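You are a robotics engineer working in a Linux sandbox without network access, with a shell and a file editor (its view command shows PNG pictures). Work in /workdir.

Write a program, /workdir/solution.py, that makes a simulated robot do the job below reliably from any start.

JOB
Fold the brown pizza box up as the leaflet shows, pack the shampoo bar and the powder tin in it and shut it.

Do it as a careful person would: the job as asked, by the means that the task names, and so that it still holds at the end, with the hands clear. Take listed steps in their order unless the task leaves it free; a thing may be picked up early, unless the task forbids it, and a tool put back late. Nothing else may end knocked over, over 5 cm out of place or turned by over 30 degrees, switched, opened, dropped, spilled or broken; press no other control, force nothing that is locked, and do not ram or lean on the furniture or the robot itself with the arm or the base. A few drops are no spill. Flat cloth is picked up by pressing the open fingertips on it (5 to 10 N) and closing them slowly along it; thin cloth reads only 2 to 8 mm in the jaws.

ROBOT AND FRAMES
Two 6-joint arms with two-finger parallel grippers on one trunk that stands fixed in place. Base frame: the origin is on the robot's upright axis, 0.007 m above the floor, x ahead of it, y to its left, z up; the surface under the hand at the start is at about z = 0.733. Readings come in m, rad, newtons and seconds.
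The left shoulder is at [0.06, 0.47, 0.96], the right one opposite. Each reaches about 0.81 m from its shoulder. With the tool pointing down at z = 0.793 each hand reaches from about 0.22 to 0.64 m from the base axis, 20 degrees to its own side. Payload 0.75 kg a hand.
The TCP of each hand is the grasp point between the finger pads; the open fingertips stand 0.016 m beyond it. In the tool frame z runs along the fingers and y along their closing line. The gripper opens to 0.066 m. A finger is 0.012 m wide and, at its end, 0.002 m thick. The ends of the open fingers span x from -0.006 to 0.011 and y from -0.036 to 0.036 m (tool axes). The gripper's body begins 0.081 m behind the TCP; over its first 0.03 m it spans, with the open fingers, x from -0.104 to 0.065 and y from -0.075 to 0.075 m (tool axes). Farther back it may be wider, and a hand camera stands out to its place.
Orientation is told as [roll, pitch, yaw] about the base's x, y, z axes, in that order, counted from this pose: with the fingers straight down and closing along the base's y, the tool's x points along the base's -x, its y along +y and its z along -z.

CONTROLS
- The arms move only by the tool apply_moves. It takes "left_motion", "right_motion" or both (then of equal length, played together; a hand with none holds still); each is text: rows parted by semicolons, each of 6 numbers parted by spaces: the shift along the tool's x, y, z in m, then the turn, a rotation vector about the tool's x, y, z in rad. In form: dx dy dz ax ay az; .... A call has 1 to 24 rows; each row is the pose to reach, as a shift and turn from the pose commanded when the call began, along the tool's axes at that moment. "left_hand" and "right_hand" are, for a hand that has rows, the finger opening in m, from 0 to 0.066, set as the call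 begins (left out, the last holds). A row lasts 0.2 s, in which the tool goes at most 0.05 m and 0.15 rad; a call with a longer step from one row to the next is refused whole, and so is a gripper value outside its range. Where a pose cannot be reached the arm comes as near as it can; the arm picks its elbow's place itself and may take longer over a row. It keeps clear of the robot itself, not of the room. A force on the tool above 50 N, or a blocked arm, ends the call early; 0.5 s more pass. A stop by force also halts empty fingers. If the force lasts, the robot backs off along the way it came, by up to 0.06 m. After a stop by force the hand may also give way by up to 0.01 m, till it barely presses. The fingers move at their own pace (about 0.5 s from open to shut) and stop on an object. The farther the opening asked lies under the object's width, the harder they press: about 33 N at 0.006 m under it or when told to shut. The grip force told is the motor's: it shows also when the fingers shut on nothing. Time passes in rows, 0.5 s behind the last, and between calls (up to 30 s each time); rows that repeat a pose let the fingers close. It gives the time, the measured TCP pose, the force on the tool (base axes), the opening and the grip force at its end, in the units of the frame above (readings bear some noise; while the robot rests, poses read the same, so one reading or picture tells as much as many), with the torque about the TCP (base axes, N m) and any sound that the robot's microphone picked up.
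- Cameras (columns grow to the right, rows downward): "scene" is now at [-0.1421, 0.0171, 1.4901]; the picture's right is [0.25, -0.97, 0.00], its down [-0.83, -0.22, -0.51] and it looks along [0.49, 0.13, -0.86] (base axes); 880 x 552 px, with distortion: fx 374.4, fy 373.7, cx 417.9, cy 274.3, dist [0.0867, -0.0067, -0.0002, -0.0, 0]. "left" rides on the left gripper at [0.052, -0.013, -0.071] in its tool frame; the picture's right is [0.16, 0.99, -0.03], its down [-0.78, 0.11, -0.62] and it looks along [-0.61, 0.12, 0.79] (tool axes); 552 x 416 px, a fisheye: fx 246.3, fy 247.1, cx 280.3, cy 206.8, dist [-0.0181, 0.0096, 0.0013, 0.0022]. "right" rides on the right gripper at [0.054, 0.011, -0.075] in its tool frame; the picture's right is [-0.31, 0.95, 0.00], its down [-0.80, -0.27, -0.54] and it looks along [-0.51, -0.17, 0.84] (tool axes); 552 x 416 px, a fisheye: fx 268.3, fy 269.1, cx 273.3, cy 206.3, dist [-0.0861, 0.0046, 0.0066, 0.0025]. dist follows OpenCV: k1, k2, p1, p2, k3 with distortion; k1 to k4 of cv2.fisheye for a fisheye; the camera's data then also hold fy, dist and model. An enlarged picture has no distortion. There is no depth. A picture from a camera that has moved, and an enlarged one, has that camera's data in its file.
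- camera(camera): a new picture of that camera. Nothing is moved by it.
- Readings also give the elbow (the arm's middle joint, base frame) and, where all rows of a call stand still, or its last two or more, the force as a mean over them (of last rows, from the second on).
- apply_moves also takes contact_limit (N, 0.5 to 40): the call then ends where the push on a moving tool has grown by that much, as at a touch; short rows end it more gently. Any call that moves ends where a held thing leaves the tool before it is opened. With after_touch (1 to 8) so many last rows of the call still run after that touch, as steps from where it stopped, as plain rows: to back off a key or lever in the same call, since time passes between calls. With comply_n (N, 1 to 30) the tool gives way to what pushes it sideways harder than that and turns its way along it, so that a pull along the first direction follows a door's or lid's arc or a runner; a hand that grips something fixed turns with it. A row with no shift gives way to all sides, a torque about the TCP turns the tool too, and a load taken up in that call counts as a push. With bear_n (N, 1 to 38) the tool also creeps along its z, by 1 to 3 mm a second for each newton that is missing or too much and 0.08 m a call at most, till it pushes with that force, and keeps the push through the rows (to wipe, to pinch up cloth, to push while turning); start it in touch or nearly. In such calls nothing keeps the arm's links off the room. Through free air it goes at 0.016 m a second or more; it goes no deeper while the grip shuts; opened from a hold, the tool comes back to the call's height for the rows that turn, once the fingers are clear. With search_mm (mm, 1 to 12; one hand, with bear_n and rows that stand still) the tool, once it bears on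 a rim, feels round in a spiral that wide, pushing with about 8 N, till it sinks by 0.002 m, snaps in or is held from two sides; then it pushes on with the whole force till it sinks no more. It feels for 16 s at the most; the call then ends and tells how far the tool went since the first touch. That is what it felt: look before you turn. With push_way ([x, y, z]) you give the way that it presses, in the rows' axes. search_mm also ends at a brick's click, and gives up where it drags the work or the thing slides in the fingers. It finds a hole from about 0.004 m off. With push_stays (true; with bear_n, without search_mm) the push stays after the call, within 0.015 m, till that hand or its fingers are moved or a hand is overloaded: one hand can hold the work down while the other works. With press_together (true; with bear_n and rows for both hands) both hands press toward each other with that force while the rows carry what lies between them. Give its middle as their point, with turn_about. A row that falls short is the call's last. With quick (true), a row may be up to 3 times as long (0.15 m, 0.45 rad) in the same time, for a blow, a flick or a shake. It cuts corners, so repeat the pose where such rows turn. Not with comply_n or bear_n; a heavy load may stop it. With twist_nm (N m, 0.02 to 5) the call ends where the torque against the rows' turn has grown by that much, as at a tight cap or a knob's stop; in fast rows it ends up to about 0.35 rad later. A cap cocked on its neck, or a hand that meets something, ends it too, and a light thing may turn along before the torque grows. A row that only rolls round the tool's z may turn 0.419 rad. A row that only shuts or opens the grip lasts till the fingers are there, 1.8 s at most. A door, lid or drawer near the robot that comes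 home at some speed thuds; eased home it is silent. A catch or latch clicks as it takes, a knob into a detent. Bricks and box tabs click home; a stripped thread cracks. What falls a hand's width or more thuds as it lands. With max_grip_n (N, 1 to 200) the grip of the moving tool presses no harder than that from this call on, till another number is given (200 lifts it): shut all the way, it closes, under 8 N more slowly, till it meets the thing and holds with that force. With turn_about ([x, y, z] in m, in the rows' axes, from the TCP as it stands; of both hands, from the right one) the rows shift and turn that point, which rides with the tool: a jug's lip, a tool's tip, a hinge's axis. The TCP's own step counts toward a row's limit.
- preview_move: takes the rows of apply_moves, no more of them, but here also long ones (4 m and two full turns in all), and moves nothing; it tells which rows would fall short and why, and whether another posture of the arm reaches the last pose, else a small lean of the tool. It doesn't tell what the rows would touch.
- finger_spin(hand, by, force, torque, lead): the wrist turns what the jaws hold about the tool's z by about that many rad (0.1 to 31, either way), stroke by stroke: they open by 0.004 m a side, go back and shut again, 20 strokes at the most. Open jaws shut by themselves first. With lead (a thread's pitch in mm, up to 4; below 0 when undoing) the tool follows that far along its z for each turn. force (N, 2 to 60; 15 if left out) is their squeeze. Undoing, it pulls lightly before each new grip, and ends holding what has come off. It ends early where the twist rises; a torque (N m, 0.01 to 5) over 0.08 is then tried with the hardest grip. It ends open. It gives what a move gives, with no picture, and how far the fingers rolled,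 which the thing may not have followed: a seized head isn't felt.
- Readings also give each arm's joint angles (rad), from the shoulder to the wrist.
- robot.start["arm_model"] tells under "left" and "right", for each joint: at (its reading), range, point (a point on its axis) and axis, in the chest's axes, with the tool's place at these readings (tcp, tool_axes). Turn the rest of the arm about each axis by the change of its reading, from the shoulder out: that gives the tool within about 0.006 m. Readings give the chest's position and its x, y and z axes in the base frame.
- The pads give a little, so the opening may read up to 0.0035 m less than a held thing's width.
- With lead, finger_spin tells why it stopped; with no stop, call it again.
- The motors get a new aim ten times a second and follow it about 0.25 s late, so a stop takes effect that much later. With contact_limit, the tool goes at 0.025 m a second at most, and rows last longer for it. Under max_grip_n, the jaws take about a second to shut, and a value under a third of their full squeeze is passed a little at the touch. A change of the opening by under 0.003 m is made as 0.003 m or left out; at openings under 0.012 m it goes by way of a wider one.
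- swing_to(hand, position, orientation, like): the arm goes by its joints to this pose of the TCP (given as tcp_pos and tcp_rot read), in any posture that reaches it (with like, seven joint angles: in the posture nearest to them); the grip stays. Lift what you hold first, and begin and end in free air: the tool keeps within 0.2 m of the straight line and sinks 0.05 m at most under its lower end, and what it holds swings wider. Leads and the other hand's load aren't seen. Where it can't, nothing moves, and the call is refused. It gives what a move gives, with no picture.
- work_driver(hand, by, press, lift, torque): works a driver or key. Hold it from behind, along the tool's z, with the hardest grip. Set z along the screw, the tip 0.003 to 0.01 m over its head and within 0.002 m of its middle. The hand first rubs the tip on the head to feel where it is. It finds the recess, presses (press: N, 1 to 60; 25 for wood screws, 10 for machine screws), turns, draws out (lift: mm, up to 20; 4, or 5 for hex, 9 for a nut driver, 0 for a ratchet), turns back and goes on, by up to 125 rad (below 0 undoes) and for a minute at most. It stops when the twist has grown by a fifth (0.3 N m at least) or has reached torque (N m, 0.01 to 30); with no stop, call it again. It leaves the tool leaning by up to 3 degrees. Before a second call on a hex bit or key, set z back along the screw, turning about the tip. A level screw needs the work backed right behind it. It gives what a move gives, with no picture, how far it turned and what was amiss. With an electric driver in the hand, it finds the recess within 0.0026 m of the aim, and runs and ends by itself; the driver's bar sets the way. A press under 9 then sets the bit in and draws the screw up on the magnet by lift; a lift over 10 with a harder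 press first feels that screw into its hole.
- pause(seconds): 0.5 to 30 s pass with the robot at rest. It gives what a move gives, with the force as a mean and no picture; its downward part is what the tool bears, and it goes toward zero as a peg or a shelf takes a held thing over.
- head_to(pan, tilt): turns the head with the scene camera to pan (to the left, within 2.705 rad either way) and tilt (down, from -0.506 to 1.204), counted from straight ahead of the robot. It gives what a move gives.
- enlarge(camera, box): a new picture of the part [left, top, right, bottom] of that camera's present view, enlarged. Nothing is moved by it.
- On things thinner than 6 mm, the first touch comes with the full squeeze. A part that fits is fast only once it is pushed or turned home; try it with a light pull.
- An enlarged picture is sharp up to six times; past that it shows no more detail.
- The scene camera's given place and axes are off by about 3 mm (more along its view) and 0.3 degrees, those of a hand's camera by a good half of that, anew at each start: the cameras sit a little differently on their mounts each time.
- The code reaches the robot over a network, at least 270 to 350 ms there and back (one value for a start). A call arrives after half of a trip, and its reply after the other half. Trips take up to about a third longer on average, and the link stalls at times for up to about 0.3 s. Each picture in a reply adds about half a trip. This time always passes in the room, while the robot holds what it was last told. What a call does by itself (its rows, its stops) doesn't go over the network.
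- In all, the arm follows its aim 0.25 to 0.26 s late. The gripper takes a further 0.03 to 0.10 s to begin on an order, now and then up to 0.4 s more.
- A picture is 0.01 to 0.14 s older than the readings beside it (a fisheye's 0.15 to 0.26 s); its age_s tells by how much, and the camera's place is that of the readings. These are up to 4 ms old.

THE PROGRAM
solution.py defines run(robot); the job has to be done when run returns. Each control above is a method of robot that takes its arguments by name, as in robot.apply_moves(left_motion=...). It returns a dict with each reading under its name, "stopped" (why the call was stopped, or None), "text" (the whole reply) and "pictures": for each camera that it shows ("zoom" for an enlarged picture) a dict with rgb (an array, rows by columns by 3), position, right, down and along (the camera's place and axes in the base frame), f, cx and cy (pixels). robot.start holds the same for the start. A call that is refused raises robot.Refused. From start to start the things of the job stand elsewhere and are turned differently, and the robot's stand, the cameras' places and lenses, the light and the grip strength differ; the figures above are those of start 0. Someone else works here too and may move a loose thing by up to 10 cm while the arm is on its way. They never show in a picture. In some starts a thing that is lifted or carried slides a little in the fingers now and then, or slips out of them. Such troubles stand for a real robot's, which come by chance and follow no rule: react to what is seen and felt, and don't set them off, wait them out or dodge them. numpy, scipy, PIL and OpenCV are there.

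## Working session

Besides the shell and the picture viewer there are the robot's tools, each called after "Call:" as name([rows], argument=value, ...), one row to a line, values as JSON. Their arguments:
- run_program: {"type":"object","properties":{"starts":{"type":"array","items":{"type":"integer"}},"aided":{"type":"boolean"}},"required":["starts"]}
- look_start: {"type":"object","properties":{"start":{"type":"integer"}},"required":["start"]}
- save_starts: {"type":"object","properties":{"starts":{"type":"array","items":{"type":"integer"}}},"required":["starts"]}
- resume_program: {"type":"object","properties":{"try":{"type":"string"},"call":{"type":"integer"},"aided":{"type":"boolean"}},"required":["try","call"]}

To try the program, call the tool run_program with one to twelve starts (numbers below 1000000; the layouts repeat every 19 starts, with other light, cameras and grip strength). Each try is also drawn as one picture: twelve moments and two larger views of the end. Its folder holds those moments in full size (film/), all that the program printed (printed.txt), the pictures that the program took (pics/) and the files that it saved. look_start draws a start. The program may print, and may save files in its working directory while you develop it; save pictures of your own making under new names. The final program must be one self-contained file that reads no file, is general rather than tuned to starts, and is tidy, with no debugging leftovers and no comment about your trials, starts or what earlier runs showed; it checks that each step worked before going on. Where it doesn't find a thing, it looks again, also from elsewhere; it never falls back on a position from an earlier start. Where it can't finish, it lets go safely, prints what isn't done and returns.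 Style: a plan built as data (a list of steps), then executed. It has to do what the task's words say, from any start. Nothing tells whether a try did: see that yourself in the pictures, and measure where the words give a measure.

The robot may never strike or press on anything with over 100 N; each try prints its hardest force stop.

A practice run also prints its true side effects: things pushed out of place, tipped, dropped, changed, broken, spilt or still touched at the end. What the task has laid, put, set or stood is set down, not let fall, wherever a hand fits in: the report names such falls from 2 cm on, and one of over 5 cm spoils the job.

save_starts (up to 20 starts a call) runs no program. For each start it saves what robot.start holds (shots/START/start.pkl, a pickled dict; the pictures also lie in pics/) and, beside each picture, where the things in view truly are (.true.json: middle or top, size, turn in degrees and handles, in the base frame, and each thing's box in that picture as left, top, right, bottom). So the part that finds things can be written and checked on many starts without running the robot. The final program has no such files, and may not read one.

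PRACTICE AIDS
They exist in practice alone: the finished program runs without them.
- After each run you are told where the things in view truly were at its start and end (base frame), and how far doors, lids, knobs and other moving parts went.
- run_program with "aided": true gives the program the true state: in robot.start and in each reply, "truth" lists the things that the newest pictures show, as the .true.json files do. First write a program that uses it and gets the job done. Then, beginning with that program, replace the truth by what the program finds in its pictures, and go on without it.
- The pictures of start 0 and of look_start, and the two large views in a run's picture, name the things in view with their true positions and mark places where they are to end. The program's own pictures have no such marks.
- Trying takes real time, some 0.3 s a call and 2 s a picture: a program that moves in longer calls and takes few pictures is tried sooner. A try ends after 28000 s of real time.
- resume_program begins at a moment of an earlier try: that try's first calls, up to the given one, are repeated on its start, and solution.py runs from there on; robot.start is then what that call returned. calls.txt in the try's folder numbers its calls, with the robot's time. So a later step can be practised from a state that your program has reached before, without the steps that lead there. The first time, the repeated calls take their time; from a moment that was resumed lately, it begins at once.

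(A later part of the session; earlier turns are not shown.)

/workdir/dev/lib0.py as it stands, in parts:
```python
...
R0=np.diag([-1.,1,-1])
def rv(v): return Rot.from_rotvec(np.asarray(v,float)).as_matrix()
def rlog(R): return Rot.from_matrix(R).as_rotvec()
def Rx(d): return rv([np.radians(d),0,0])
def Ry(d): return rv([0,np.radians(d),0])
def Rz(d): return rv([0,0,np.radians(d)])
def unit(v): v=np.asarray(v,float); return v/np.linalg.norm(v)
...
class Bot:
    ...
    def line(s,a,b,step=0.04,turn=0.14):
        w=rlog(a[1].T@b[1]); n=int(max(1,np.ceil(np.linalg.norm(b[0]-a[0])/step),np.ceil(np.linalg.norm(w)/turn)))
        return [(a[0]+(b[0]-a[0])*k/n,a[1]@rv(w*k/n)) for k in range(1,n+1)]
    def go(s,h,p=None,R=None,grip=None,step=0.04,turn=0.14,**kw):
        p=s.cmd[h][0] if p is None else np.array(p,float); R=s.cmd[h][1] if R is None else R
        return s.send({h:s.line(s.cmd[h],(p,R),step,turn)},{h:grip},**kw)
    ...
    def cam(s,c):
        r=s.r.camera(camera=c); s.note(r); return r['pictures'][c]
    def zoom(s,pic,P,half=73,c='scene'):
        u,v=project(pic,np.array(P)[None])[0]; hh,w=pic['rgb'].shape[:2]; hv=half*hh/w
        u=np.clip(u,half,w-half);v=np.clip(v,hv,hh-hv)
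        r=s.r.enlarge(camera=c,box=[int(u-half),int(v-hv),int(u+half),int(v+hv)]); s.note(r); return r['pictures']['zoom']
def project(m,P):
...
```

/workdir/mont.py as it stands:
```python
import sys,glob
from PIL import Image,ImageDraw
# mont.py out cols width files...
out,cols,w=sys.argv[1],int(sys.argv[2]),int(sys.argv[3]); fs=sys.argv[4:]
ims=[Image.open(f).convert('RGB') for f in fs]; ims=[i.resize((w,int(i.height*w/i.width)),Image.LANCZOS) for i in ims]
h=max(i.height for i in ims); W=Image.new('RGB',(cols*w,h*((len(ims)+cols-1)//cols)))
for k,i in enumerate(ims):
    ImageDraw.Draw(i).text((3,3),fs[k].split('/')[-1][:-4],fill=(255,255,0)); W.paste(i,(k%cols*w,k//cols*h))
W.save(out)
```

View /workdir/v/a.png

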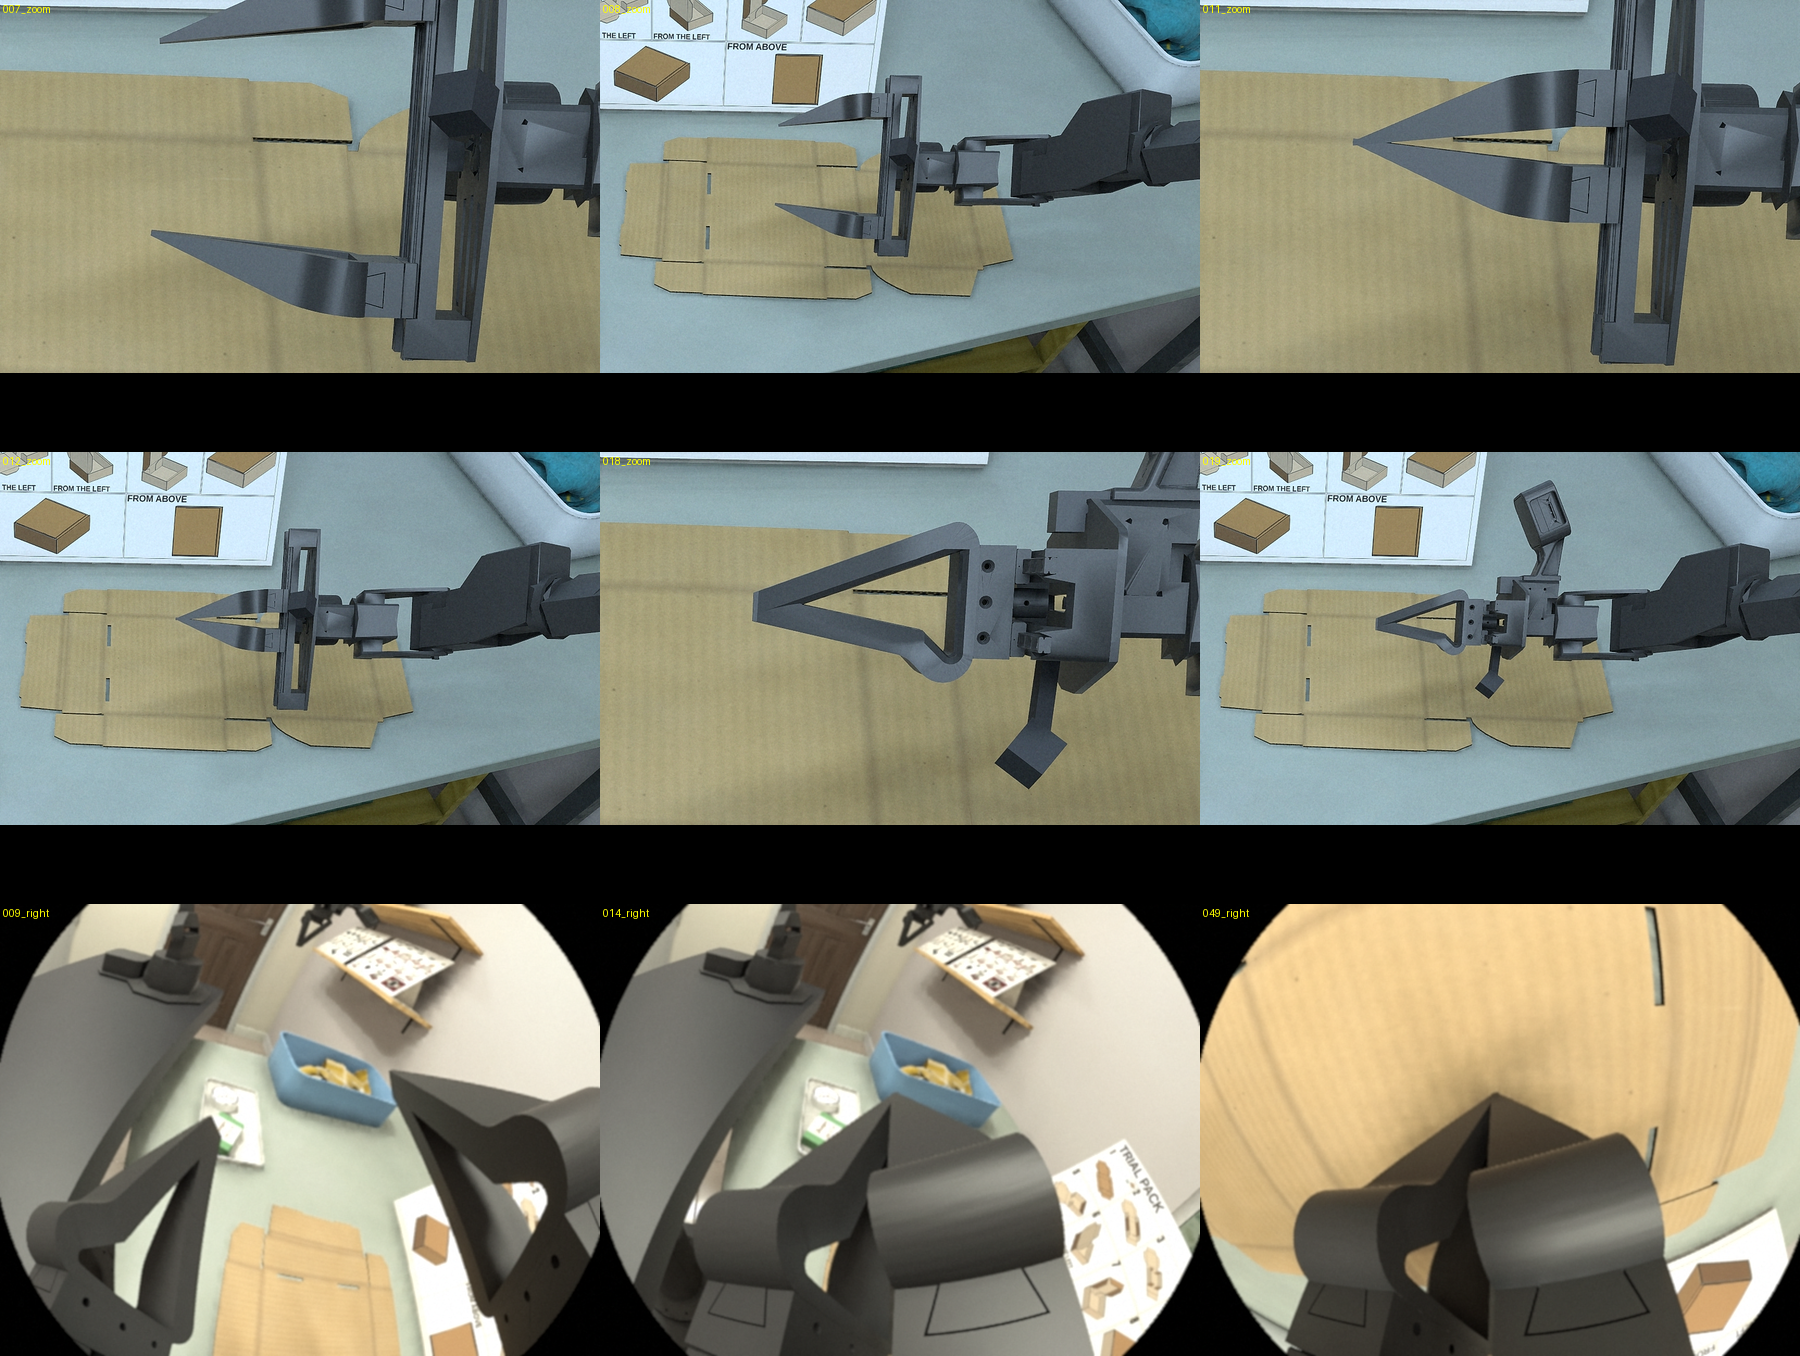

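```bash
cd /workdir && cat >> dev/lib0.py <<'E'
SG={'left':-1.,'right':1.}
SH={h:np.array([0.06,-0.47*SG[h],0.96]) for h in H}
L1,L2,L3,A1=0.30585,0.3,0.1997,0.196
def rz(a): c,s=np.cos(a),np.sin(a); return np.array([[c,-s,0],[s,c,0],[0,0,1.]])
def ry(a): c,s=np.cos(a),np.sin(a); return np.array([[c,0,s],[0,1.,0],[-s,0,c]])
def fk(h,q,jac=False):
    s=SG[h]; A=rz(s*q[0]); e=SH[h]+L1*(A@ry(q[1]+A1))[:,2]; B=A@ry(q[1]+q[2]); w=e+L2*B[:,2]
    C=B@rz(s*q[3]); R=C@ry(q[4])@rz(s*q[5]); p=w+L3*R[:,2]
    if not jac: return p,R
    ax=np.array([s*A[:,2],A[:,1],A[:,1],s*B[:,2],C[:,1],s*R[:,2]]); at=np.array([SH[h],SH[h],e,w,w,w])
    return np.r_[np.cross(ax,p-at).T,ax.T]
def ik(h,p,R):
    s=SG[h]; w=p-L3*R[:,2]-SH[h]; a=np.arctan2(w[1],w[0]); d=np.linalg.norm(w)
    c=(d*d-L1*L1-L2*L2)/(2*L1*L2)
    if abs(c)>1: return None
    bend=np.arccos(c); up=np.arctan2(np.hypot(w[0],w[1]),w[2])-np.arctan2(L2*np.sin(bend),L1+L2*c)
    W=(rz(a)@ry(up+bend)).T@R
    return np.array([s*a,up-A1,bend+A1,s*np.arctan2(W[1,2],W[0,2]),np.arccos(np.clip(W[2,2],-1,1)),s*np.arctan2(W[2,1],-W[2,0])])
E
cat > dev/e2.py <<'E'
def run(robot):
    b=Bot(robot); sc=robot.start['pictures']['scene']; rng=np.random.default_rng(1); log=[]
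    c=np.array(b.T['box']['centre'])
    def rec(h,tag,pic=None):
        log.append(dict(h=h,tag=tag,cmd=b.cmd[h],r={k:v for k,v in b.last.items() if k not in('pictures','truth')},pic=pic))
        t=b.last['text'].split('head pan')[1].split('\n')[1:]
        if t: print(t)
    park={'left':[0.3,0.45,1.05],'right':[0.3,-0.55,1.05]}
    for h in H: rec(h,'start')
    for h in H: b.go(h,park[h],R0); rec(h,'park')
    z=[b.zoom(sc,c+[0,-0.06,0],130)]
    for h in H:
        b.go(h,[0.36,-0.1*SG[h],1.0],R0); rec(h,'big'); n=0
        while n<16:
            p=c+[rng.uniform(-.03,.1),rng.uniform(-.1,.12),rng.uniform(.07,.16)]
            R=Rx(SG[h]*rng.uniform(-5,40))@Ry(rng.uniform(-25,15))@Rz(-SG[h]*rng.uniform(-90,90))@R0
            q=ik(h,p,R)
            if q is None or q[2]<0.7 or q[4]<0.35 or abs(q[5])>2.7: continue
            path=b.line(b.cmd[h],(p,R)); qs=[ik(h,*x) for x in path]
            if any(x is None or x[4]<0.3 or abs(x[5])>2.9 for x in qs): continue
            n+=1
            b.go(h,p,R); rec(h,'big'); b.go(h); rec(h,'rest',b.cam(h))
            if n%2==0:
                d=unit(rng.normal(size=3))
                for k in (1,2,4,8,7,5,0):
                    b.go(h,p+0.003*k*d); rec(h,'small')
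        b.go(h,[0.36,-0.1*SG[h],1.0],R0); rec(h,'big'); b.go(h,park[h],R0)
    pickle.dump((log,z,b.T),open('log.pkl','wb'))
E
cat dev/lib0.py dev/e2.py > solution.py
```

```text
(no output)
```

Call:
run_program(starts=[4], aided=true)

```text
start 4: the program ran to its end; ended at 272 s after 217 calls; force stops 0; side effects: none; picture: runs/004_start4/film.png
truly, at the start (base frame, m): brown pizza box middle [0.344, -0.149, 0.746], turned 175.0 degrees; shampoo bar middle [0.433, 0.139, 0.759], turned 73.0 degrees; brown pizza box inside top [0.344, -0.151, 0.748], turned 175.0 degrees; powder tin middle [0.422, 0.228, 0.759], turned 35.0 degrees; brown pizza box right side middle [0.239, -0.14, 0.746], turned to -0.0 degrees (shut 90.0, open 0.0); brown pizza box front wall middle [0.353, -0.049, 0.746], turned to -0.0 degrees (shut 90.0, open 0.0); brown pizza box inner wall middle [0.358, 0.005, 0.746], turned to 0.0 degrees (shut 90.0, open 0.0); brown pizza box back wall middle [0.335, -0.25, 0.746], turned to -0.0 degrees (shut 90.0, open 0.0); brown pizza box right front ear middle [0.248, -0.038, 0.746], turned to -0.0 degrees (shut 90.0, open 0.0); brown pizza box wall top middle [0.356, -0.022, 0.746], turned to -0.0 degrees (shut 90.0, open 0.0); brown pizza box left side middle [0.449, -0.159, 0.746], turned to -0.0 degrees (shut 90.0, open 0.0); brown pizza box right back ear middle [0.23, -0.24, 0.746], turned to 0.0 degrees (shut 90.0, open 0.0); brown pizza box left front ear middle [0.458, -0.057, 0.746], turned to -0.0 degrees (shut 90.0, open 0.0); brown pizza box left back ear middle [0.44, -0.259, 0.746], turned to 0.0 degrees (shut 90.0, open 0.0); goods tray middle [0.444, 0.186, 0.751], turned 0.0 degrees; brown pizza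 box lid middle [0.326, -0.345, 0.746], turned to 0.0 degrees (shut 90.0, open 0.0)
truly, at the end (base frame, m): brown pizza box middle [0.344, -0.149, 0.746], turned 175.0 degrees; shampoo bar middle [0.433, 0.139, 0.759], turned 73.0 degrees; brown pizza box inside top [0.344, -0.151, 0.748], turned 175.0 degrees; powder tin middle [0.422, 0.228, 0.759], turned 35.0 degrees; brown pizza box lid flap middle [0.318, -0.435, 0.746], turned to 0.0 degrees (shut 90.0, open 0.0); brown pizza box lid middle [0.326, -0.345, 0.746], turned to 0.0 degrees (shut 90.0, open 0.0); brown pizza box right lid wing middle [0.231, -0.339, 0.746], turned to 0.0 degrees (shut 90.0, open 0.0); brown pizza box left lid wing middle [0.421, -0.356, 0.746], turned to 0.0 degrees (shut 90.0, open 0.0); goods tray middle [0.444, 0.186, 0.751], turned 0.0 degrees; brown pizza box back wall middle [0.335, -0.25, 0.746], turned to -0.0 degrees (shut 90.0, open 0.0); brown pizza box right back ear middle [0.23, -0.24, 0.746], turned to 0.0 degrees (shut 90.0, open 0.0); brown pizza box left back ear middle [0.44, -0.259, 0.746], turned to 0.0 degrees (shut 90.0, open 0.0); laundry tub middle [0.637, 0.403, 0.786], turned -91.0 degrees; checked towel middle [0.653, 0.427, 0.777], its own corners [[0.564, 0.415, 0.75], [0.619, 0.329, 0.759], [0.772, 0.508, 0.829], [0.578, 0.393, 0.815]], 18% lying open
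truly, parts that move: brown pizza box right side turns from 90 (shut) to 0 (open) degrees: -0 at the start, -0 to -0 on the way, -0 at the end; brown pizza box front wall turns from 90 (shut) to 0 (open) degrees: -0 at the start, -0 to -0 on the way, -0 at the end; brown pizza box inner wall turns from 90 (shut) to 0 (open) degrees: 0 at the start, 0 to 0 on the way, 0 at the end; brown pizza box back wall turns from 90 (shut) to 0 (open) degrees: -0 at the start, -0 to -0 on the way, -0 at the end; brown pizza box right front ear turns from 90 (shut) to 0 (open) degrees: -0 at the start, -0 to -0 on the way, -0 at the end; brown pizza box wall top turns from 90 (shut) to 0 (open) degrees: -0 at the start, -0 to -0 on the way, -0 at the end; brown pizza box left side turns from 90 (shut) to 0 (open) degrees: -0 at the start, -0 to -0 on the way, -0 at the end; brown pizza box right back ear turns from 90 (shut) to 0 (open) degrees: 0 at the start, 0 to 0 on the way, 0 at the end
```

```bash
cd /workdir; python mont.py v/a.jpg 5 360 $(ls runs/004_start4/pics/*_left.png | sed -n 2,11p) $(ls runs/004_start4/pics/*_right.png | sed -n 2,11p)
cat > dev/id.py <<'E'
import sys; sys.path.insert(0,'dev')
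from lib0 import *
log,z,T=pickle.load(open('runs/004_start4/log.pkl','rb'))
for e in [e for e in log if e['h']=='right'][:36]:
    h=e['h'];r=e['r'];q=np.delete(r[h+'_joint angles'],2); qc=ik(h,*e['cmd'])
    p=np.array(r[h+'_tcp_pos']);R=Rot.from_euler('xyz',r[h+'_tcp_rot']).as_matrix()@R0
    q2=ik(h,p,R)
    tau=fk(h,q,True).T@np.r_[r[h+'_contact_force'],r[h+'_moment']]
    print(e['tag'],((q2-qc)*1000).round(0),tau.round(1),((fk(h,q)[0]-p)*1000).round(1))
E
python dev/id.py
```

```text
start [0. 0. 0. 0. 0. 0.] [ 0.   0.1  0.1  0.   0.  -0. ] [-0.1  0.2 -0.2]
park [-3.  0. 15. 15.  2. -1.] [0.1 0.8 2.1 0.1 0.8 0.1] [-0.1 -0.2  0.2]
big [ -4. -12.  19.   0.  -7.  -7.] [-0.1  1.   2.6 -0.   1.6 -0.1] [-0.   0.1  0.1]
big [-3. 16. -5. 11. -0. -0.] [ 0.3  0.4 -1.6  0.1 -1.1  0.1] [-0.3  0.1  0. ]
rest [-3. 15. -2.  8. -5. -0.] [-0.1  0.  -1.9 -0.  -1.1  0.1] [-0.   0.2  0.5]
big [ 6. -6.  3. -4.  1.  7.] [ 0.9  0.3  2.1 -0.1  1.4  0.1] [-0.2 -0.  -0.4]
rest [ 7. -3. -1.  0.  6.  7.] [ 0.9  0.5  2.2 -0.1  1.4  0.1] [ 0.1 -0.   0.5]
small [ 4. -4.  1.  1.  4.  2.] [ 1.   0.2  2.2 -0.   1.6  0.1] [ 0.  -0.1  0.6]
small [ 4. -5.  2.  4.  5.  1.] [ 1.   0.7  2.5 -0.1  1.6  0.1] [-0.1  0.2  0.6]
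small [ 5. -4.  4.  6.  3. -1.] [1.2 0.2 2.1 0.1 1.5 0.1] [-0.1  0.1 -0.1]
small [ 4. -4.  3.  8.  3.  2.] [ 0.6  0.3  2.1 -0.   1.5  0.1] [-0.3 -0.1  0.1]
small [  0.   5. -11.   6.   7.   1.] [ 0.4 -0.6 -0.9  0.4 -0.3  0.1] [-0.2  0.2 -0.2]
small [-7. 22. -9.  5.  5. -3.] [-1.6  0.1 -2.5 -0.1 -2.   0.1] [-0.6 -0.1 -0.8]
small [ -6.  23. -13.   4.   8.  -8.] [-1.   0.1 -2.1 -0.1 -1.6 -0.1] [ 0.1 -0.1  0.4]
big [  8.  16. -12.  -2.   8.  -6.] [-0.2  0.7 -1.5  0.  -1.  -0.1] [ 0.3 -0.3 -0.3]
rest [  7.  16. -11.   2.   7.  -8.] [-0.2  0.4 -1.6  0.  -0.9 -0.1] [ 0.2 -0.4 -0.5]
big [-4. -1. -3.  5.  5. 13.] [0.3 0.8 2.6 0.  2.4 0.1] [ 0.2 -0.   0.4]
rest [ -4.   6. -17.   2.  14.  11.] [ 0.3  1.2  3.1 -0.   2.7  0.1] [-0.4  0.2  0.4]
small [ -5.   5. -13.   2.  11.   8.] [-0.1  1.7  3.1 -0.2  2.5  0. ] [-0.2  0.3 -0. ]
small [ -7.   7. -16.   2.  13.   5.] [0.5 0.6 2.6 0.1 2.5 0. ] [-0.5  0.2 -0.1]
small [ -7.  11. -24.   1.  18.  -1.] [ 0.1  1.6  3.1 -0.2  2.6 -0.1] [-0.6  0.  -0.3]
small [ -4.   3. -10.   1.  10.  -2.] [ 0.6  1.5  3.  -0.1  2.7 -0.1] [-0.7  0.3 -0.6]
small [ -3.  10. -31.   1.  17.   3.] [-0.8 -1.4 -1.1 -0.2 -0.5 -0.1] [-0.5  0.5 -0. ]
small [ -1.  20. -22.   2.  10.   8.] [-0.4 -0.6 -1.9  0.1 -1.9  0.1] [-0.5  0.6  0.3]
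small [  7.  29. -15.   3.   6.   6.] [-0.5 -0.7 -3.1  0.1 -3.   0.1] [-0.1  0.3 -0.6]
big [-6. 22. -7.  3.  1. -6.] [-0.6  0.8 -0.7 -0.2 -1.  -0.1] [ 0.1  0.2 -0.4]
rest [-7. 22. -7.  2.  5. -6.] [-0.2  1.  -0.2 -0.1 -0.6 -0.1] [ 0.1  0.4 -0.2]
big [  6.  22. -12.  -6.   4.  -8.] [-0.4  0.7 -1.7  0.1 -1.5 -0.1] [-0.3  0.2  0.3]
rest [  6.  21. -10.  -4.   3.  -6.] [ 0.   0.7 -1.5  0.1 -1.2 -0.1] [ 0.6 -0.2  0.4]
small [ 7. 13.  3. -2.  1. -5.] [ 1.1  1.2  0.8 -0.   0.2 -0.1] [-0.2 -0.4 -0.1]
small [ 7.  2.  7.  1. -1. -4.] [ 0.7  0.6  1.5 -0.2  0.9 -0.1] [-0.5  0.3  0.2]
small [ 7. -8.  7.  0. -1. -5.] [ 0.7  0.6  2.5 -0.4  1.5 -0.1] [ 0.5 -0.   0.4]
small [ 5. -9.  9.  1. -1. -7.] [ 1.1  0.3  2.1 -0.2  1.5 -0.1] [-0.4 -0.4 -0.9]
small [ 2.  4. -9. -1.  3. -5.] [-0.4 -0.4 -1.2  0.1 -0.7 -0.1] [-0.1  0.  -0.2]
small [ -1.  23. -15.  -4.   6.  -0.] [-1.3  0.4 -2.1 -0.  -1.8 -0.1] [-0.3 -0.4 -0.6]
small [ -6.  21. -10.  -5.   2.   5.] [-0.8  0.4 -2.1  0.2 -1.6  0.1] [-0.  -0.2  0. ]
```

View /workdir/v/a.jpg

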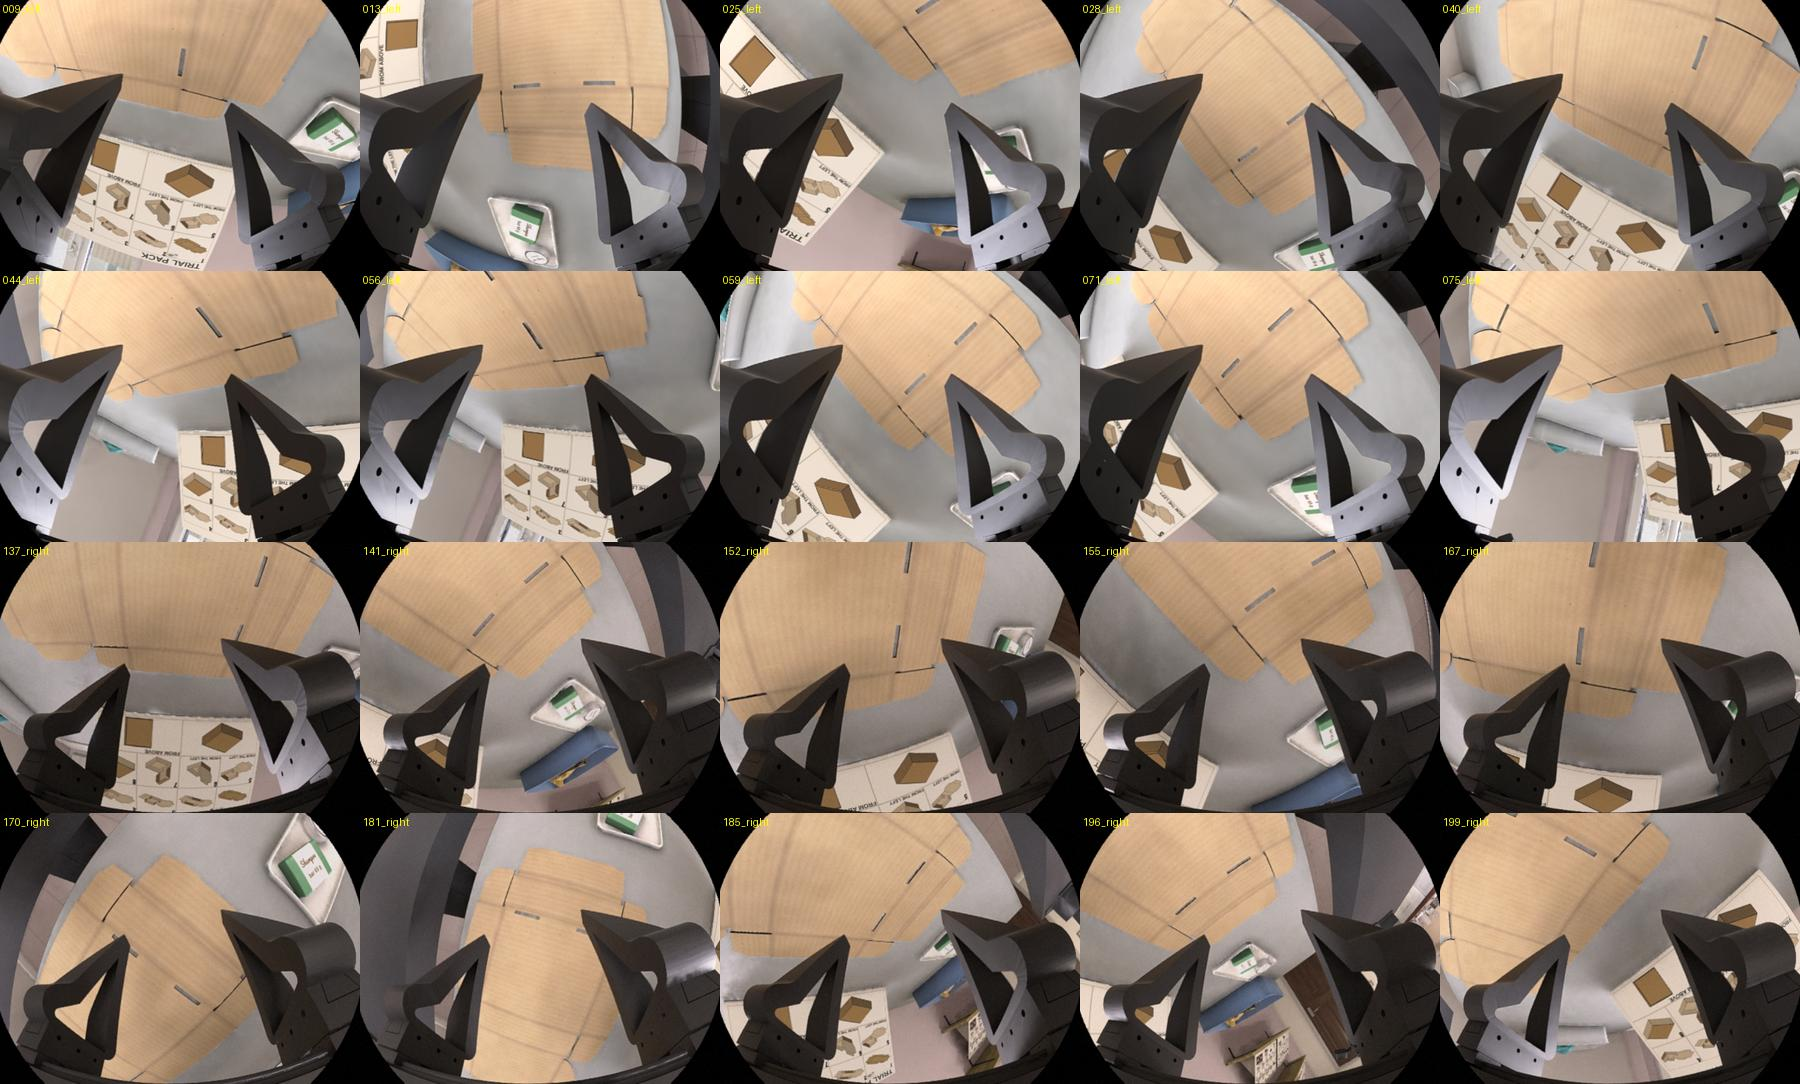

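```bash
cd /workdir && cat > dev/cal0.py <<'E'
import sys; sys.path.insert(0,'dev')
from lib0 import *
from scipy.optimize import least_squares
from scipy.ndimage import map_coordinates
half=[[(0,-177),(27.5,-177),(29,-180),(61,-180),(62,-177),(76,-177),(78.5,-131.4),(78.5,-124.6),(83,-124.6),(83,-82)],
 [(84.8,-78),(84.8,-132.3),(118.5,-132.3),(128,-112.5),(128,-74)],[(129.6,-73.3),(129.6,73.3)],[(128,74),(128,108),(118.5,128),(84.8,128),(84.8,78)],
 [(81.5,78),(81.5,124.6)],[(79,131),(88,133),(97,140),(106,151),(117.5,174),(117.5,245),(79,260)],[(72.5,268),(61,306.5),(0,306.5)],
 [(26.5,-67.4),(63.5,-67.4),(63.5,-72.2),(26.5,-72.2),(26.5,-67.4)]]
P=[];N=[];ID=[];segs=[]
for l in half:
    for a,b in zip(l,l[1:]):
        a,b=np.array(a),np.array(b);L=np.linalg.norm(b-a);t=(b-a)/L;n=np.array([t[1],-t[0]])
        if L<4.5: continue
        segs.append((a,b))
        for s in np.linspace(2,L-2,max(1,int(L/2.5))):
            for m in (1,-1): P.append([m*(a+t*s)[0],(a+t*s)[1],1.5]);N.append([m*n[0],n[1],0]);ID.append(len(segs)-1)
P=np.array(P)/1000;N=np.array(N);ID=np.array(ID)
def finger(w,s):
    return np.array([[x+2.5,s*(w*500+y),z] for z,hx,y0,y1 in ((16,6,0,2),(-37,24,3,23),(-55,29,5,27),(-81,22,6,27)) for x in(-hx,hx) for y in(y0,y1)])/1000
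def cam(m,p,R): m=dict(m);m['position']=p;m['right'],m['down'],m['along']=R.T;return m
def campose(m): return m['position'],np.stack([m['right'],m['down'],m['along']],1)
def fit(m,Pw,Nw,mask,name=None):
    rgb=m['rgb'].astype('f');c=cv2.GaussianBlur(rgb[...,0]-rgb[...,2],(0,0),.7)
    p0,Q0=campose(m);x=np.zeros(6)
    pr=lambda x,X:project(cam(m,p0+x[:3],rv(x[3:])@Q0),X)
    for rad in (25,25,15,15,8,5,3,3):
        u=pr(x,Pw);t=pr(x,Pw+np.cross([0,0,1.],Nw)*1e-4)-u;n=np.stack([-t[:,1],t[:,0]],1);n/=np.linalg.norm(n,axis=1)[:,None]
        n*=np.sign(np.sum(n*(pr(x,Pw+Nw*1e-4)-u),1))[:,None]
        s=np.arange(-rad,rad+.01,.25);S=u[:,None]+s[None,:,None]*n[:,None]
        f=lambda im,S:map_coordinates(im,[S[...,1],S[...,0]],order=1)
        g=(f(c,S-n[:,None])-f(c,S+n[:,None]))*(f(mask,S)>.99)
        k=g.argmax(1);ok=(g.max(1)>12)&(f(mask,u)>.99)&(k>0)&(k<len(s)-1);E=u+s[k,None]*n
        r=least_squares(lambda x:np.r_[np.sum((pr(x,Pw[ok])-E[ok])*n[ok],1),x[:3]*rad*20],x,loss='cauchy',f_scale=rad/6,x_scale=.01);x=r.x
    res=r.fun[:-3]
    if name:
        im=cv2.resize(m['rgb'][...,::-1],None,fx=2,fy=2)
        for a in pr(x,Pw)[ok]: cv2.circle(im,tuple(((a+.5)*2-.5).round().astype(int)),1,(255,0,0),-1)
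        cv2.imwrite(name,im)
    return p0+x[:3],rv(x[3:])@Q0,ok,E,n,np.median(abs(res))
if __name__=='__main__':
    log,z,T=pickle.load(open(sys.argv[1]+'/log.pkl','rb'))
    c=np.array(T['box']['centre']);d=np.array(T['lid']['centre'])-T['inner wall']['centre'];B=rz(np.arctan2(d[1],d[0])-np.pi/2)
    out=[]
    for i,e in enumerate(log):
        m=e['pic'];h=e['h'];r=e['r']
        if m is None: continue
        p=np.array(r[h+'_tcp_pos']);R=Rot.from_euler('xyz',r[h+'_tcp_rot']).as_matrix()@R0
        mask=np.ones(m['rgb'].shape[:2],'f')
        for s in(1,-1):
            V=finger(.066,s);V=np.concatenate([V*a+V.mean(0)*0+np.roll(V,4,0)*(1-a) for a in(0,.3,.6)])
            cv2.fillConvexPoly(mask,cv2.convexHull(project(m,V@R.T+p).astype('i')),0)
        mask[cv2.blur(m['rgb'].max(2),(9,9))<15]=0
        mask=cv2.erode(mask,np.ones((13,13)))
        pc,Q,ok,E,n,res=fit(m,P@B.T+c,N@B.T,mask,f'v/c{len(out)}.png')
        p0,Q0=campose(m);D=Q@Q0.T;tip=p+R[:,2]*.016;tt=pc+D@(tip-p0)
        q=ik(h,p,R)
        print(h,ok.sum(),res.round(2),'tip',((tt-tip)*1000).round(1),'rot(arm frame)',np.degrees(rz(SG[h]*q[0]).T@rlog(D)).round(1),q.round(2))
        out.append(dict(h=h,p=p,R=R,q=q,m={k:v for k,v in m.items() if k!='rgb'},pc=pc,Q=Q,ok=ok,E=E,n=n,res=res,qc=ik(h,*e['cmd']),qprev=ik(h,*log[i-2]['cmd'])))
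    pickle.dump((out,c,B),open(sys.argv[1]+'/fit.pkl','wb'))
E
python dev/cal0.py runs/004_start4; python mont.py v/a.jpg 2 800 v/c1.png v/c22.png
```

```text
left 192 0.21 tip [ 3.1  5.2 -3. ] rot(arm frame) [-1.6  0.9  0.1] [ 1.14  0.83  1.06 -0.26  0.9   1.  ]
left 283 0.25 tip [ 5.3  5.7 -2. ] rot(arm frame) [-1.2  0.8  0.5] [ 1.12  0.63  1.4  -0.11  0.54  2.22]
left 197 0.23 tip [ 0.5  5.9 -3. ] rot(arm frame) [-1.4  0.5 -0.7] [ 1.07  0.96  0.76 -0.34  1.13  1.66]
left 358 0.24 tip [2.5 1.7 3.6] rot(arm frame) [-1.8 -0.4 -0.6] [1.01 0.83 0.97 0.52 1.04 1.26]
left 299 0.24 tip [2.3 2.5 1.2] rot(arm frame) [-1.5 -0.2 -0.5] [1.06 0.87 0.96 0.31 0.91 0.71]
left 423 0.28 tip [2.7 2.8 1.2] rot(arm frame) [-1.7 -0.3 -0.4] [ 0.97  0.85  1.08  0.32  0.78 -0.29]
left 355 0.25 tip [3.2 2.7 0.3] rot(arm frame) [-1.5 -0.2 -0.1] [ 0.95  0.72  1.34  0.3   0.63 -0.14]
left 425 0.25 tip [4.4 1.4 3. ] rot(arm frame) [-1.8 -0.1 -0.2] [0.94 0.78 1.1  0.52 0.89 0.97]
left 389 0.26 tip [4.5 2.  1.1] rot(arm frame) [-1.6  0.3  0.3] [1.02 0.6  1.48 0.37 0.63 1.13]
left 372 0.26 tip [ 3.8  4.8 -1.8] rot(arm frame) [-1.5  0.3 -0.3] [ 1.15  0.94  0.92 -0.06  0.76  0.1 ]
left 423 0.26 tip [5.2 5.5 0.3] rot(arm frame) [-1.8  0.1 -0.7] [1.04 1.03 0.68 0.3  0.81 1.99]
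left 214 0.24 tip [ 4.1  6.3 -2.7] rot(arm frame) [-1.5  1.3  0.9] [ 1.17  0.74  1.35 -0.42  0.77  1.91]
left 350 0.26 tip [4.5 2.1 1.1] rot(arm frame) [-1.3 -0.2  0.1] [1.02 0.72 1.35 0.49 0.54 0.08]
left 333 0.26 tip [3.  2.4 4.7] rot(arm frame) [-1.8 -1.  -0.7] [0.85 0.9  1.   0.66 0.94 1.98]
left 323 0.25 tip [ 3.   4.5 -1.4] rot(arm frame) [-1.4  0.7  0.1] [ 1.05  0.59  1.33 -0.02  0.76  1.79]
left 304 0.25 tip [3.4 2.6 0.3] rot(arm frame) [-1.6  0.2  0. ] [0.94 0.87 1.08 0.22 0.78 0.59]
right 343 0.24 tip [0.2 1.1 1.8] rot(arm frame) [-3.   0.9  3. ] [ 0.89  0.29  1.91 -0.23  0.78  0.81]
right 309 0.24 tip [-2.6 -3.3 -0.9] rot(arm frame) [-2.2  0.4  3. ] [ 0.76  0.55  1.45  0.43  1.07 -0.42]
right 248 0.25 tip [-5.2  0.4 -0.7] rot(arm frame) [-2.   0.   3.6] [ 0.69  0.46  1.84  0.63  0.59 -0.04]
right 299 0.25 tip [-0.4 -3.3  1.3] rot(arm frame) [-2.4  0.7  2.2] [ 0.77  0.97  0.76  0.17  1.53 -0.32]
right 266 0.26 tip [-0.  -1.9  0.6] rot(arm frame) [-2.6  0.6  2.8] [0.88 0.83 1.13 0.08 1.22 0.52]
right 334 0.21 tip [-0.2 -2.3 -1.4] rot(arm frame) [-2.   0.4  3.4] [0.8  0.65 1.47 0.62 0.96 1.21]
right 322 0.25 tip [-0.3 -1.2 -2.2] rot(arm frame) [-1.9  0.4  3.6] [0.65 0.38 1.8  0.8  0.92 1.36]
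right 358 0.25 tip [-7.5  2.5 -0.3] rot(arm frame) [-1.5 -0.3  3.9] [ 0.68  0.18  2.25  1.11  0.41 -0.99]
right 287 0.24 tip [-6.5 -3.1 -1.8] rot(arm frame) [-1.7 -0.3  3.4] [ 0.63  0.31  1.91  0.86  0.87 -1.13]
right 270 0.25 tip [0.8 2.3 3.6] rot(arm frame) [-3.8  1.3  2.1] [ 0.91  0.58  1.46 -0.35  0.99  1.85]
right 181 0.25 tip [-1.1  2.1  1.1] rot(arm frame) [-3.3  0.8  2.9] [0.7  0.43 1.85 0.04 0.58 1.38]
right 268 0.26 tip [-6.9 -0.5 -1. ] rot(arm frame) [-2.3 -0.3  3.3] [ 0.7   0.39  1.85  0.82  0.72 -0.2 ]
right 343 0.26 tip [-2.  -0.3  0.5] rot(arm frame) [-2.7  0.4  3.1] [0.77 0.27 1.94 0.25 0.76 0.61]
right 284 0.25 tip [-3.9 -3.3 -1.1] rot(arm frame) [-2.1  0.4  3.3] [ 0.75  0.47  1.7   0.47  0.81 -0.73]
right 487 0.25 tip [-2.   0.6 -0.6] rot(arm frame) [-1.7  0.2  3.1] [0.26 0.46 1.69 0.75 1.17 0.5 ]
right 262 0.24 tip [-6.8 -0.7 -1.5] rot(arm frame) [-2.5  0.2  3.1] [ 0.7   0.43  1.73  0.6   0.63 -0.55]
```

View /workdir/v/a.jpg

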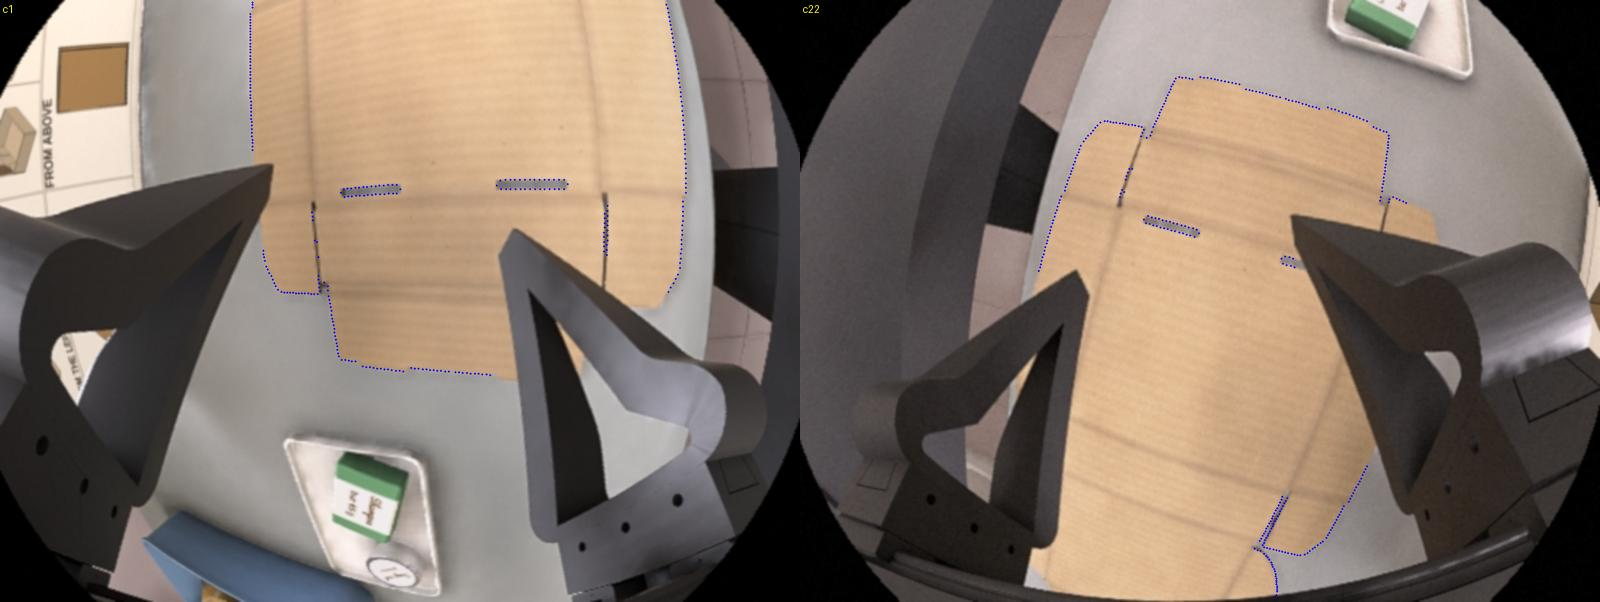

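```bash
cd /workdir && cat > dev/cal1.py <<'E'
import sys; sys.path.insert(0,'dev')
from cal0 import *
out,c,B=pickle.load(open(sys.argv[1]+'/fit.pkl','rb'))
def grav(h,q):
    s=SG[h]; A=rz(s*q[0]); e=SH[h]+L1*(A@ry(q[1]+A1))[:,2]; Bm=A@ry(q[1]+q[2]); w=e+L2*Bm[:,2]
    C=Bm@rz(s*q[3]); R=C@ry(q[4])@rz(s*q[5])
    ax=np.array([s*A[:,2],A[:,1],A[:,1],s*Bm[:,2],C[:,1],s*R[:,2]]); at=np.array([SH[h],SH[h],e,w,w,w])
    t=np.zeros(6)
    for n,m,x in ((2,.8,SH[h]*.3+e*.7),(3,.75,e*.3+w*.7),(6,.75,w+.08*R[:,2]-.01*R[:,0])):
        t[:n]+=(np.cross(ax,x-at)@[0,0,-9.8*m])[:n]
    return t
for h in H:
    D=[e for e in out if e['h']==h]
    for name,act in (('off',[0]),('off+cam',[0,1]),('off+cam+base',[0,1,2]),('off+cam+grav',[0,1,3]),('off+cam+back',[0,1,4]),('off+cam+scale',[0,1,5]),('off+cam+grav+tanh',[0,1,3,6]),('off+cam+tanh',[0,1,6]),('off+cam+grav+back',[0,1,3,4]),('all',[0,1,2,3,4,6])):
        def res(y):
            x=np.zeros((7,6));x[act]=y.reshape(-1,6);o=[]
            for e in D:
                p0,Q0=campose(e['m']);t=e['R'].T@(p0-e['p'])+x[1,:3];Qt=rv(x[1,3:])@e['R'].T@Q0
                g=grav(h,e['q'])
                p,R=fk(h,e['q']+x[0]+x[3]*g+x[4]*np.sign(e['qc']-e['qprev'])+x[5]*e['q']+x[6]*np.tanh(g/.05))
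                p=rv(x[2,3:])@(p-c)+c+x[2,:3];R=rv(x[2,3:])@R
                tip=Q0.T@(e['p']+.016*e['R'][:,2]-p0)
                o.append(np.r_[(p+R@(t+Qt@tip)-e['pc']-e['Q']@tip)*1000,np.degrees(rlog(R@Qt@e['Q'].T))*3])
            return np.r_[np.ravel(o),y*10,x[1]*100]
        r=least_squares(res,np.zeros(6*len(act)));f=r.fun[:6*len(D)].reshape(-1,6)
        print(h,name,(f.std(0)/[1,1,1,3,3,3]).round(2))
        if name in('off+cam','off+cam+grav','off+cam+grav+tanh','all'): print((r.x.reshape(-1,6)*1000).round(1))
E
python dev/cal1.py runs/004_start4
```

```text
left off [0.77 0.65 0.25 0.2  0.26 0.21]
left off+cam [0.65 0.51 0.3  0.2  0.27 0.18]
[[-18.7   0.2  -1.3  47.7  15.2 -40.3]
 [ -0.2  -0.    0.5   1.7  -3.7   0.4]]
left off+cam+base [0.6  0.34 0.31 0.15 0.24 0.19]
left off+cam+grav [0.6  0.44 0.3  0.2  0.26 0.18]
[[-18.7   8.6 -26.2  47.9  15.2 -42.3]
 [ -0.2  -0.2   0.5   1.5  -3.4   0.4]
 [  0.   -1.    7.1  -3.8  -5.8  73.5]]
left off+cam+back [0.62 0.53 0.3  0.19 0.26 0.18]
left off+cam+scale [0.63 0.36 0.34 0.19 0.25 0.19]
left off+cam+grav+tanh [0.59 0.43 0.29 0.2  0.25 0.18]
[[-18.8   4.4 -13.6  48.   41.3 -44.9]
 [ -0.2  -0.2   0.5   1.5  -3.3   0.5]
 [  0.   -1.1   7.3  -9.3  -1.9  -0.9]
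 [  0.    4.4 -13.6   0.9 -27.2  10.4]]
left off+cam+tanh [0.64 0.51 0.29 0.2  0.25 0.18]
left off+cam+grav+back [0.55 0.47 0.31 0.19 0.26 0.17]
left all [0.56 0.32 0.26 0.14 0.22 0.14]
[[ -9.6  11.3 -13.1  47.3  42.4 -39.9]
 [ -0.3  -0.6   0.5  -1.3  -3.    0.5]
 [  4.8   4.    5.   -6.6  -5.1   5.4]
 [  0.   -0.7   2.7 -14.3   6.8   0.3]
 [ -0.4   0.1   0.   -0.6  -1.3   1. ]
 [  0.   11.3 -13.1   1.8 -27.3  11.9]]
right off [2.1  1.29 0.73 0.36 0.3  0.17]
right off+cam [0.81 0.76 0.5  0.22 0.28 0.12]
[[ 11.   13.3 -15.6 -44.4  19.7 -17.1]
 [  1.9   2.7  -3.4   2.7  -7.2  -0.2]]
right off+cam+base [0.58 0.39 0.39 0.18 0.25 0.11]
right off+cam+grav [0.84 0.66 0.38 0.18 0.24 0.17]
[[ 11.7  22.5 -25.3 -46.3  18.1 -16.4]
 [  1.9   2.6  -4.2   2.9  -6.9  -0.2]
 [ -0.   -1.    2.9 -20.1   1.5 -32.1]]
right off+cam+back [0.77 0.74 0.45 0.21 0.27 0.14]
right off+cam+scale [0.81 0.48 0.42 0.2  0.23 0.17]
right off+cam+grav+tanh [0.82 0.62 0.37 0.19 0.24 0.16]
[[ 11.8  11.5 -12.7 -46.3  18.1 -15.6]
 [  1.9   2.6  -4.3   2.8  -7.1  -0.2]
 [ -0.   -1.1   2.9 -35.4 -12.1  -4.9]
 [  0.   11.5 -12.7   3.2   1.8  -3.5]]
right off+cam+tanh [0.84 0.71 0.53 0.19 0.26 0.15]
right off+cam+grav+back [0.8  0.66 0.35 0.18 0.24 0.17]
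right all [0.57 0.4  0.4  0.17 0.22 0.11]
[[  6.5   6.2  -7.7 -39.2  23.1 -17.6]
 [  1.8   2.3  -6.2   0.9  -6.   -0.2]
 [  2.8   3.7  -1.4  -0.2 -13.3   6.4]
 [ -0.   -0.1   2.6 -19.1 -12.   -3.9]
 [  0.   -0.3  -0.2   0.2   0.1   1. ]
 [ -0.    6.2  -7.7   1.2   1.2   1.7]]
```

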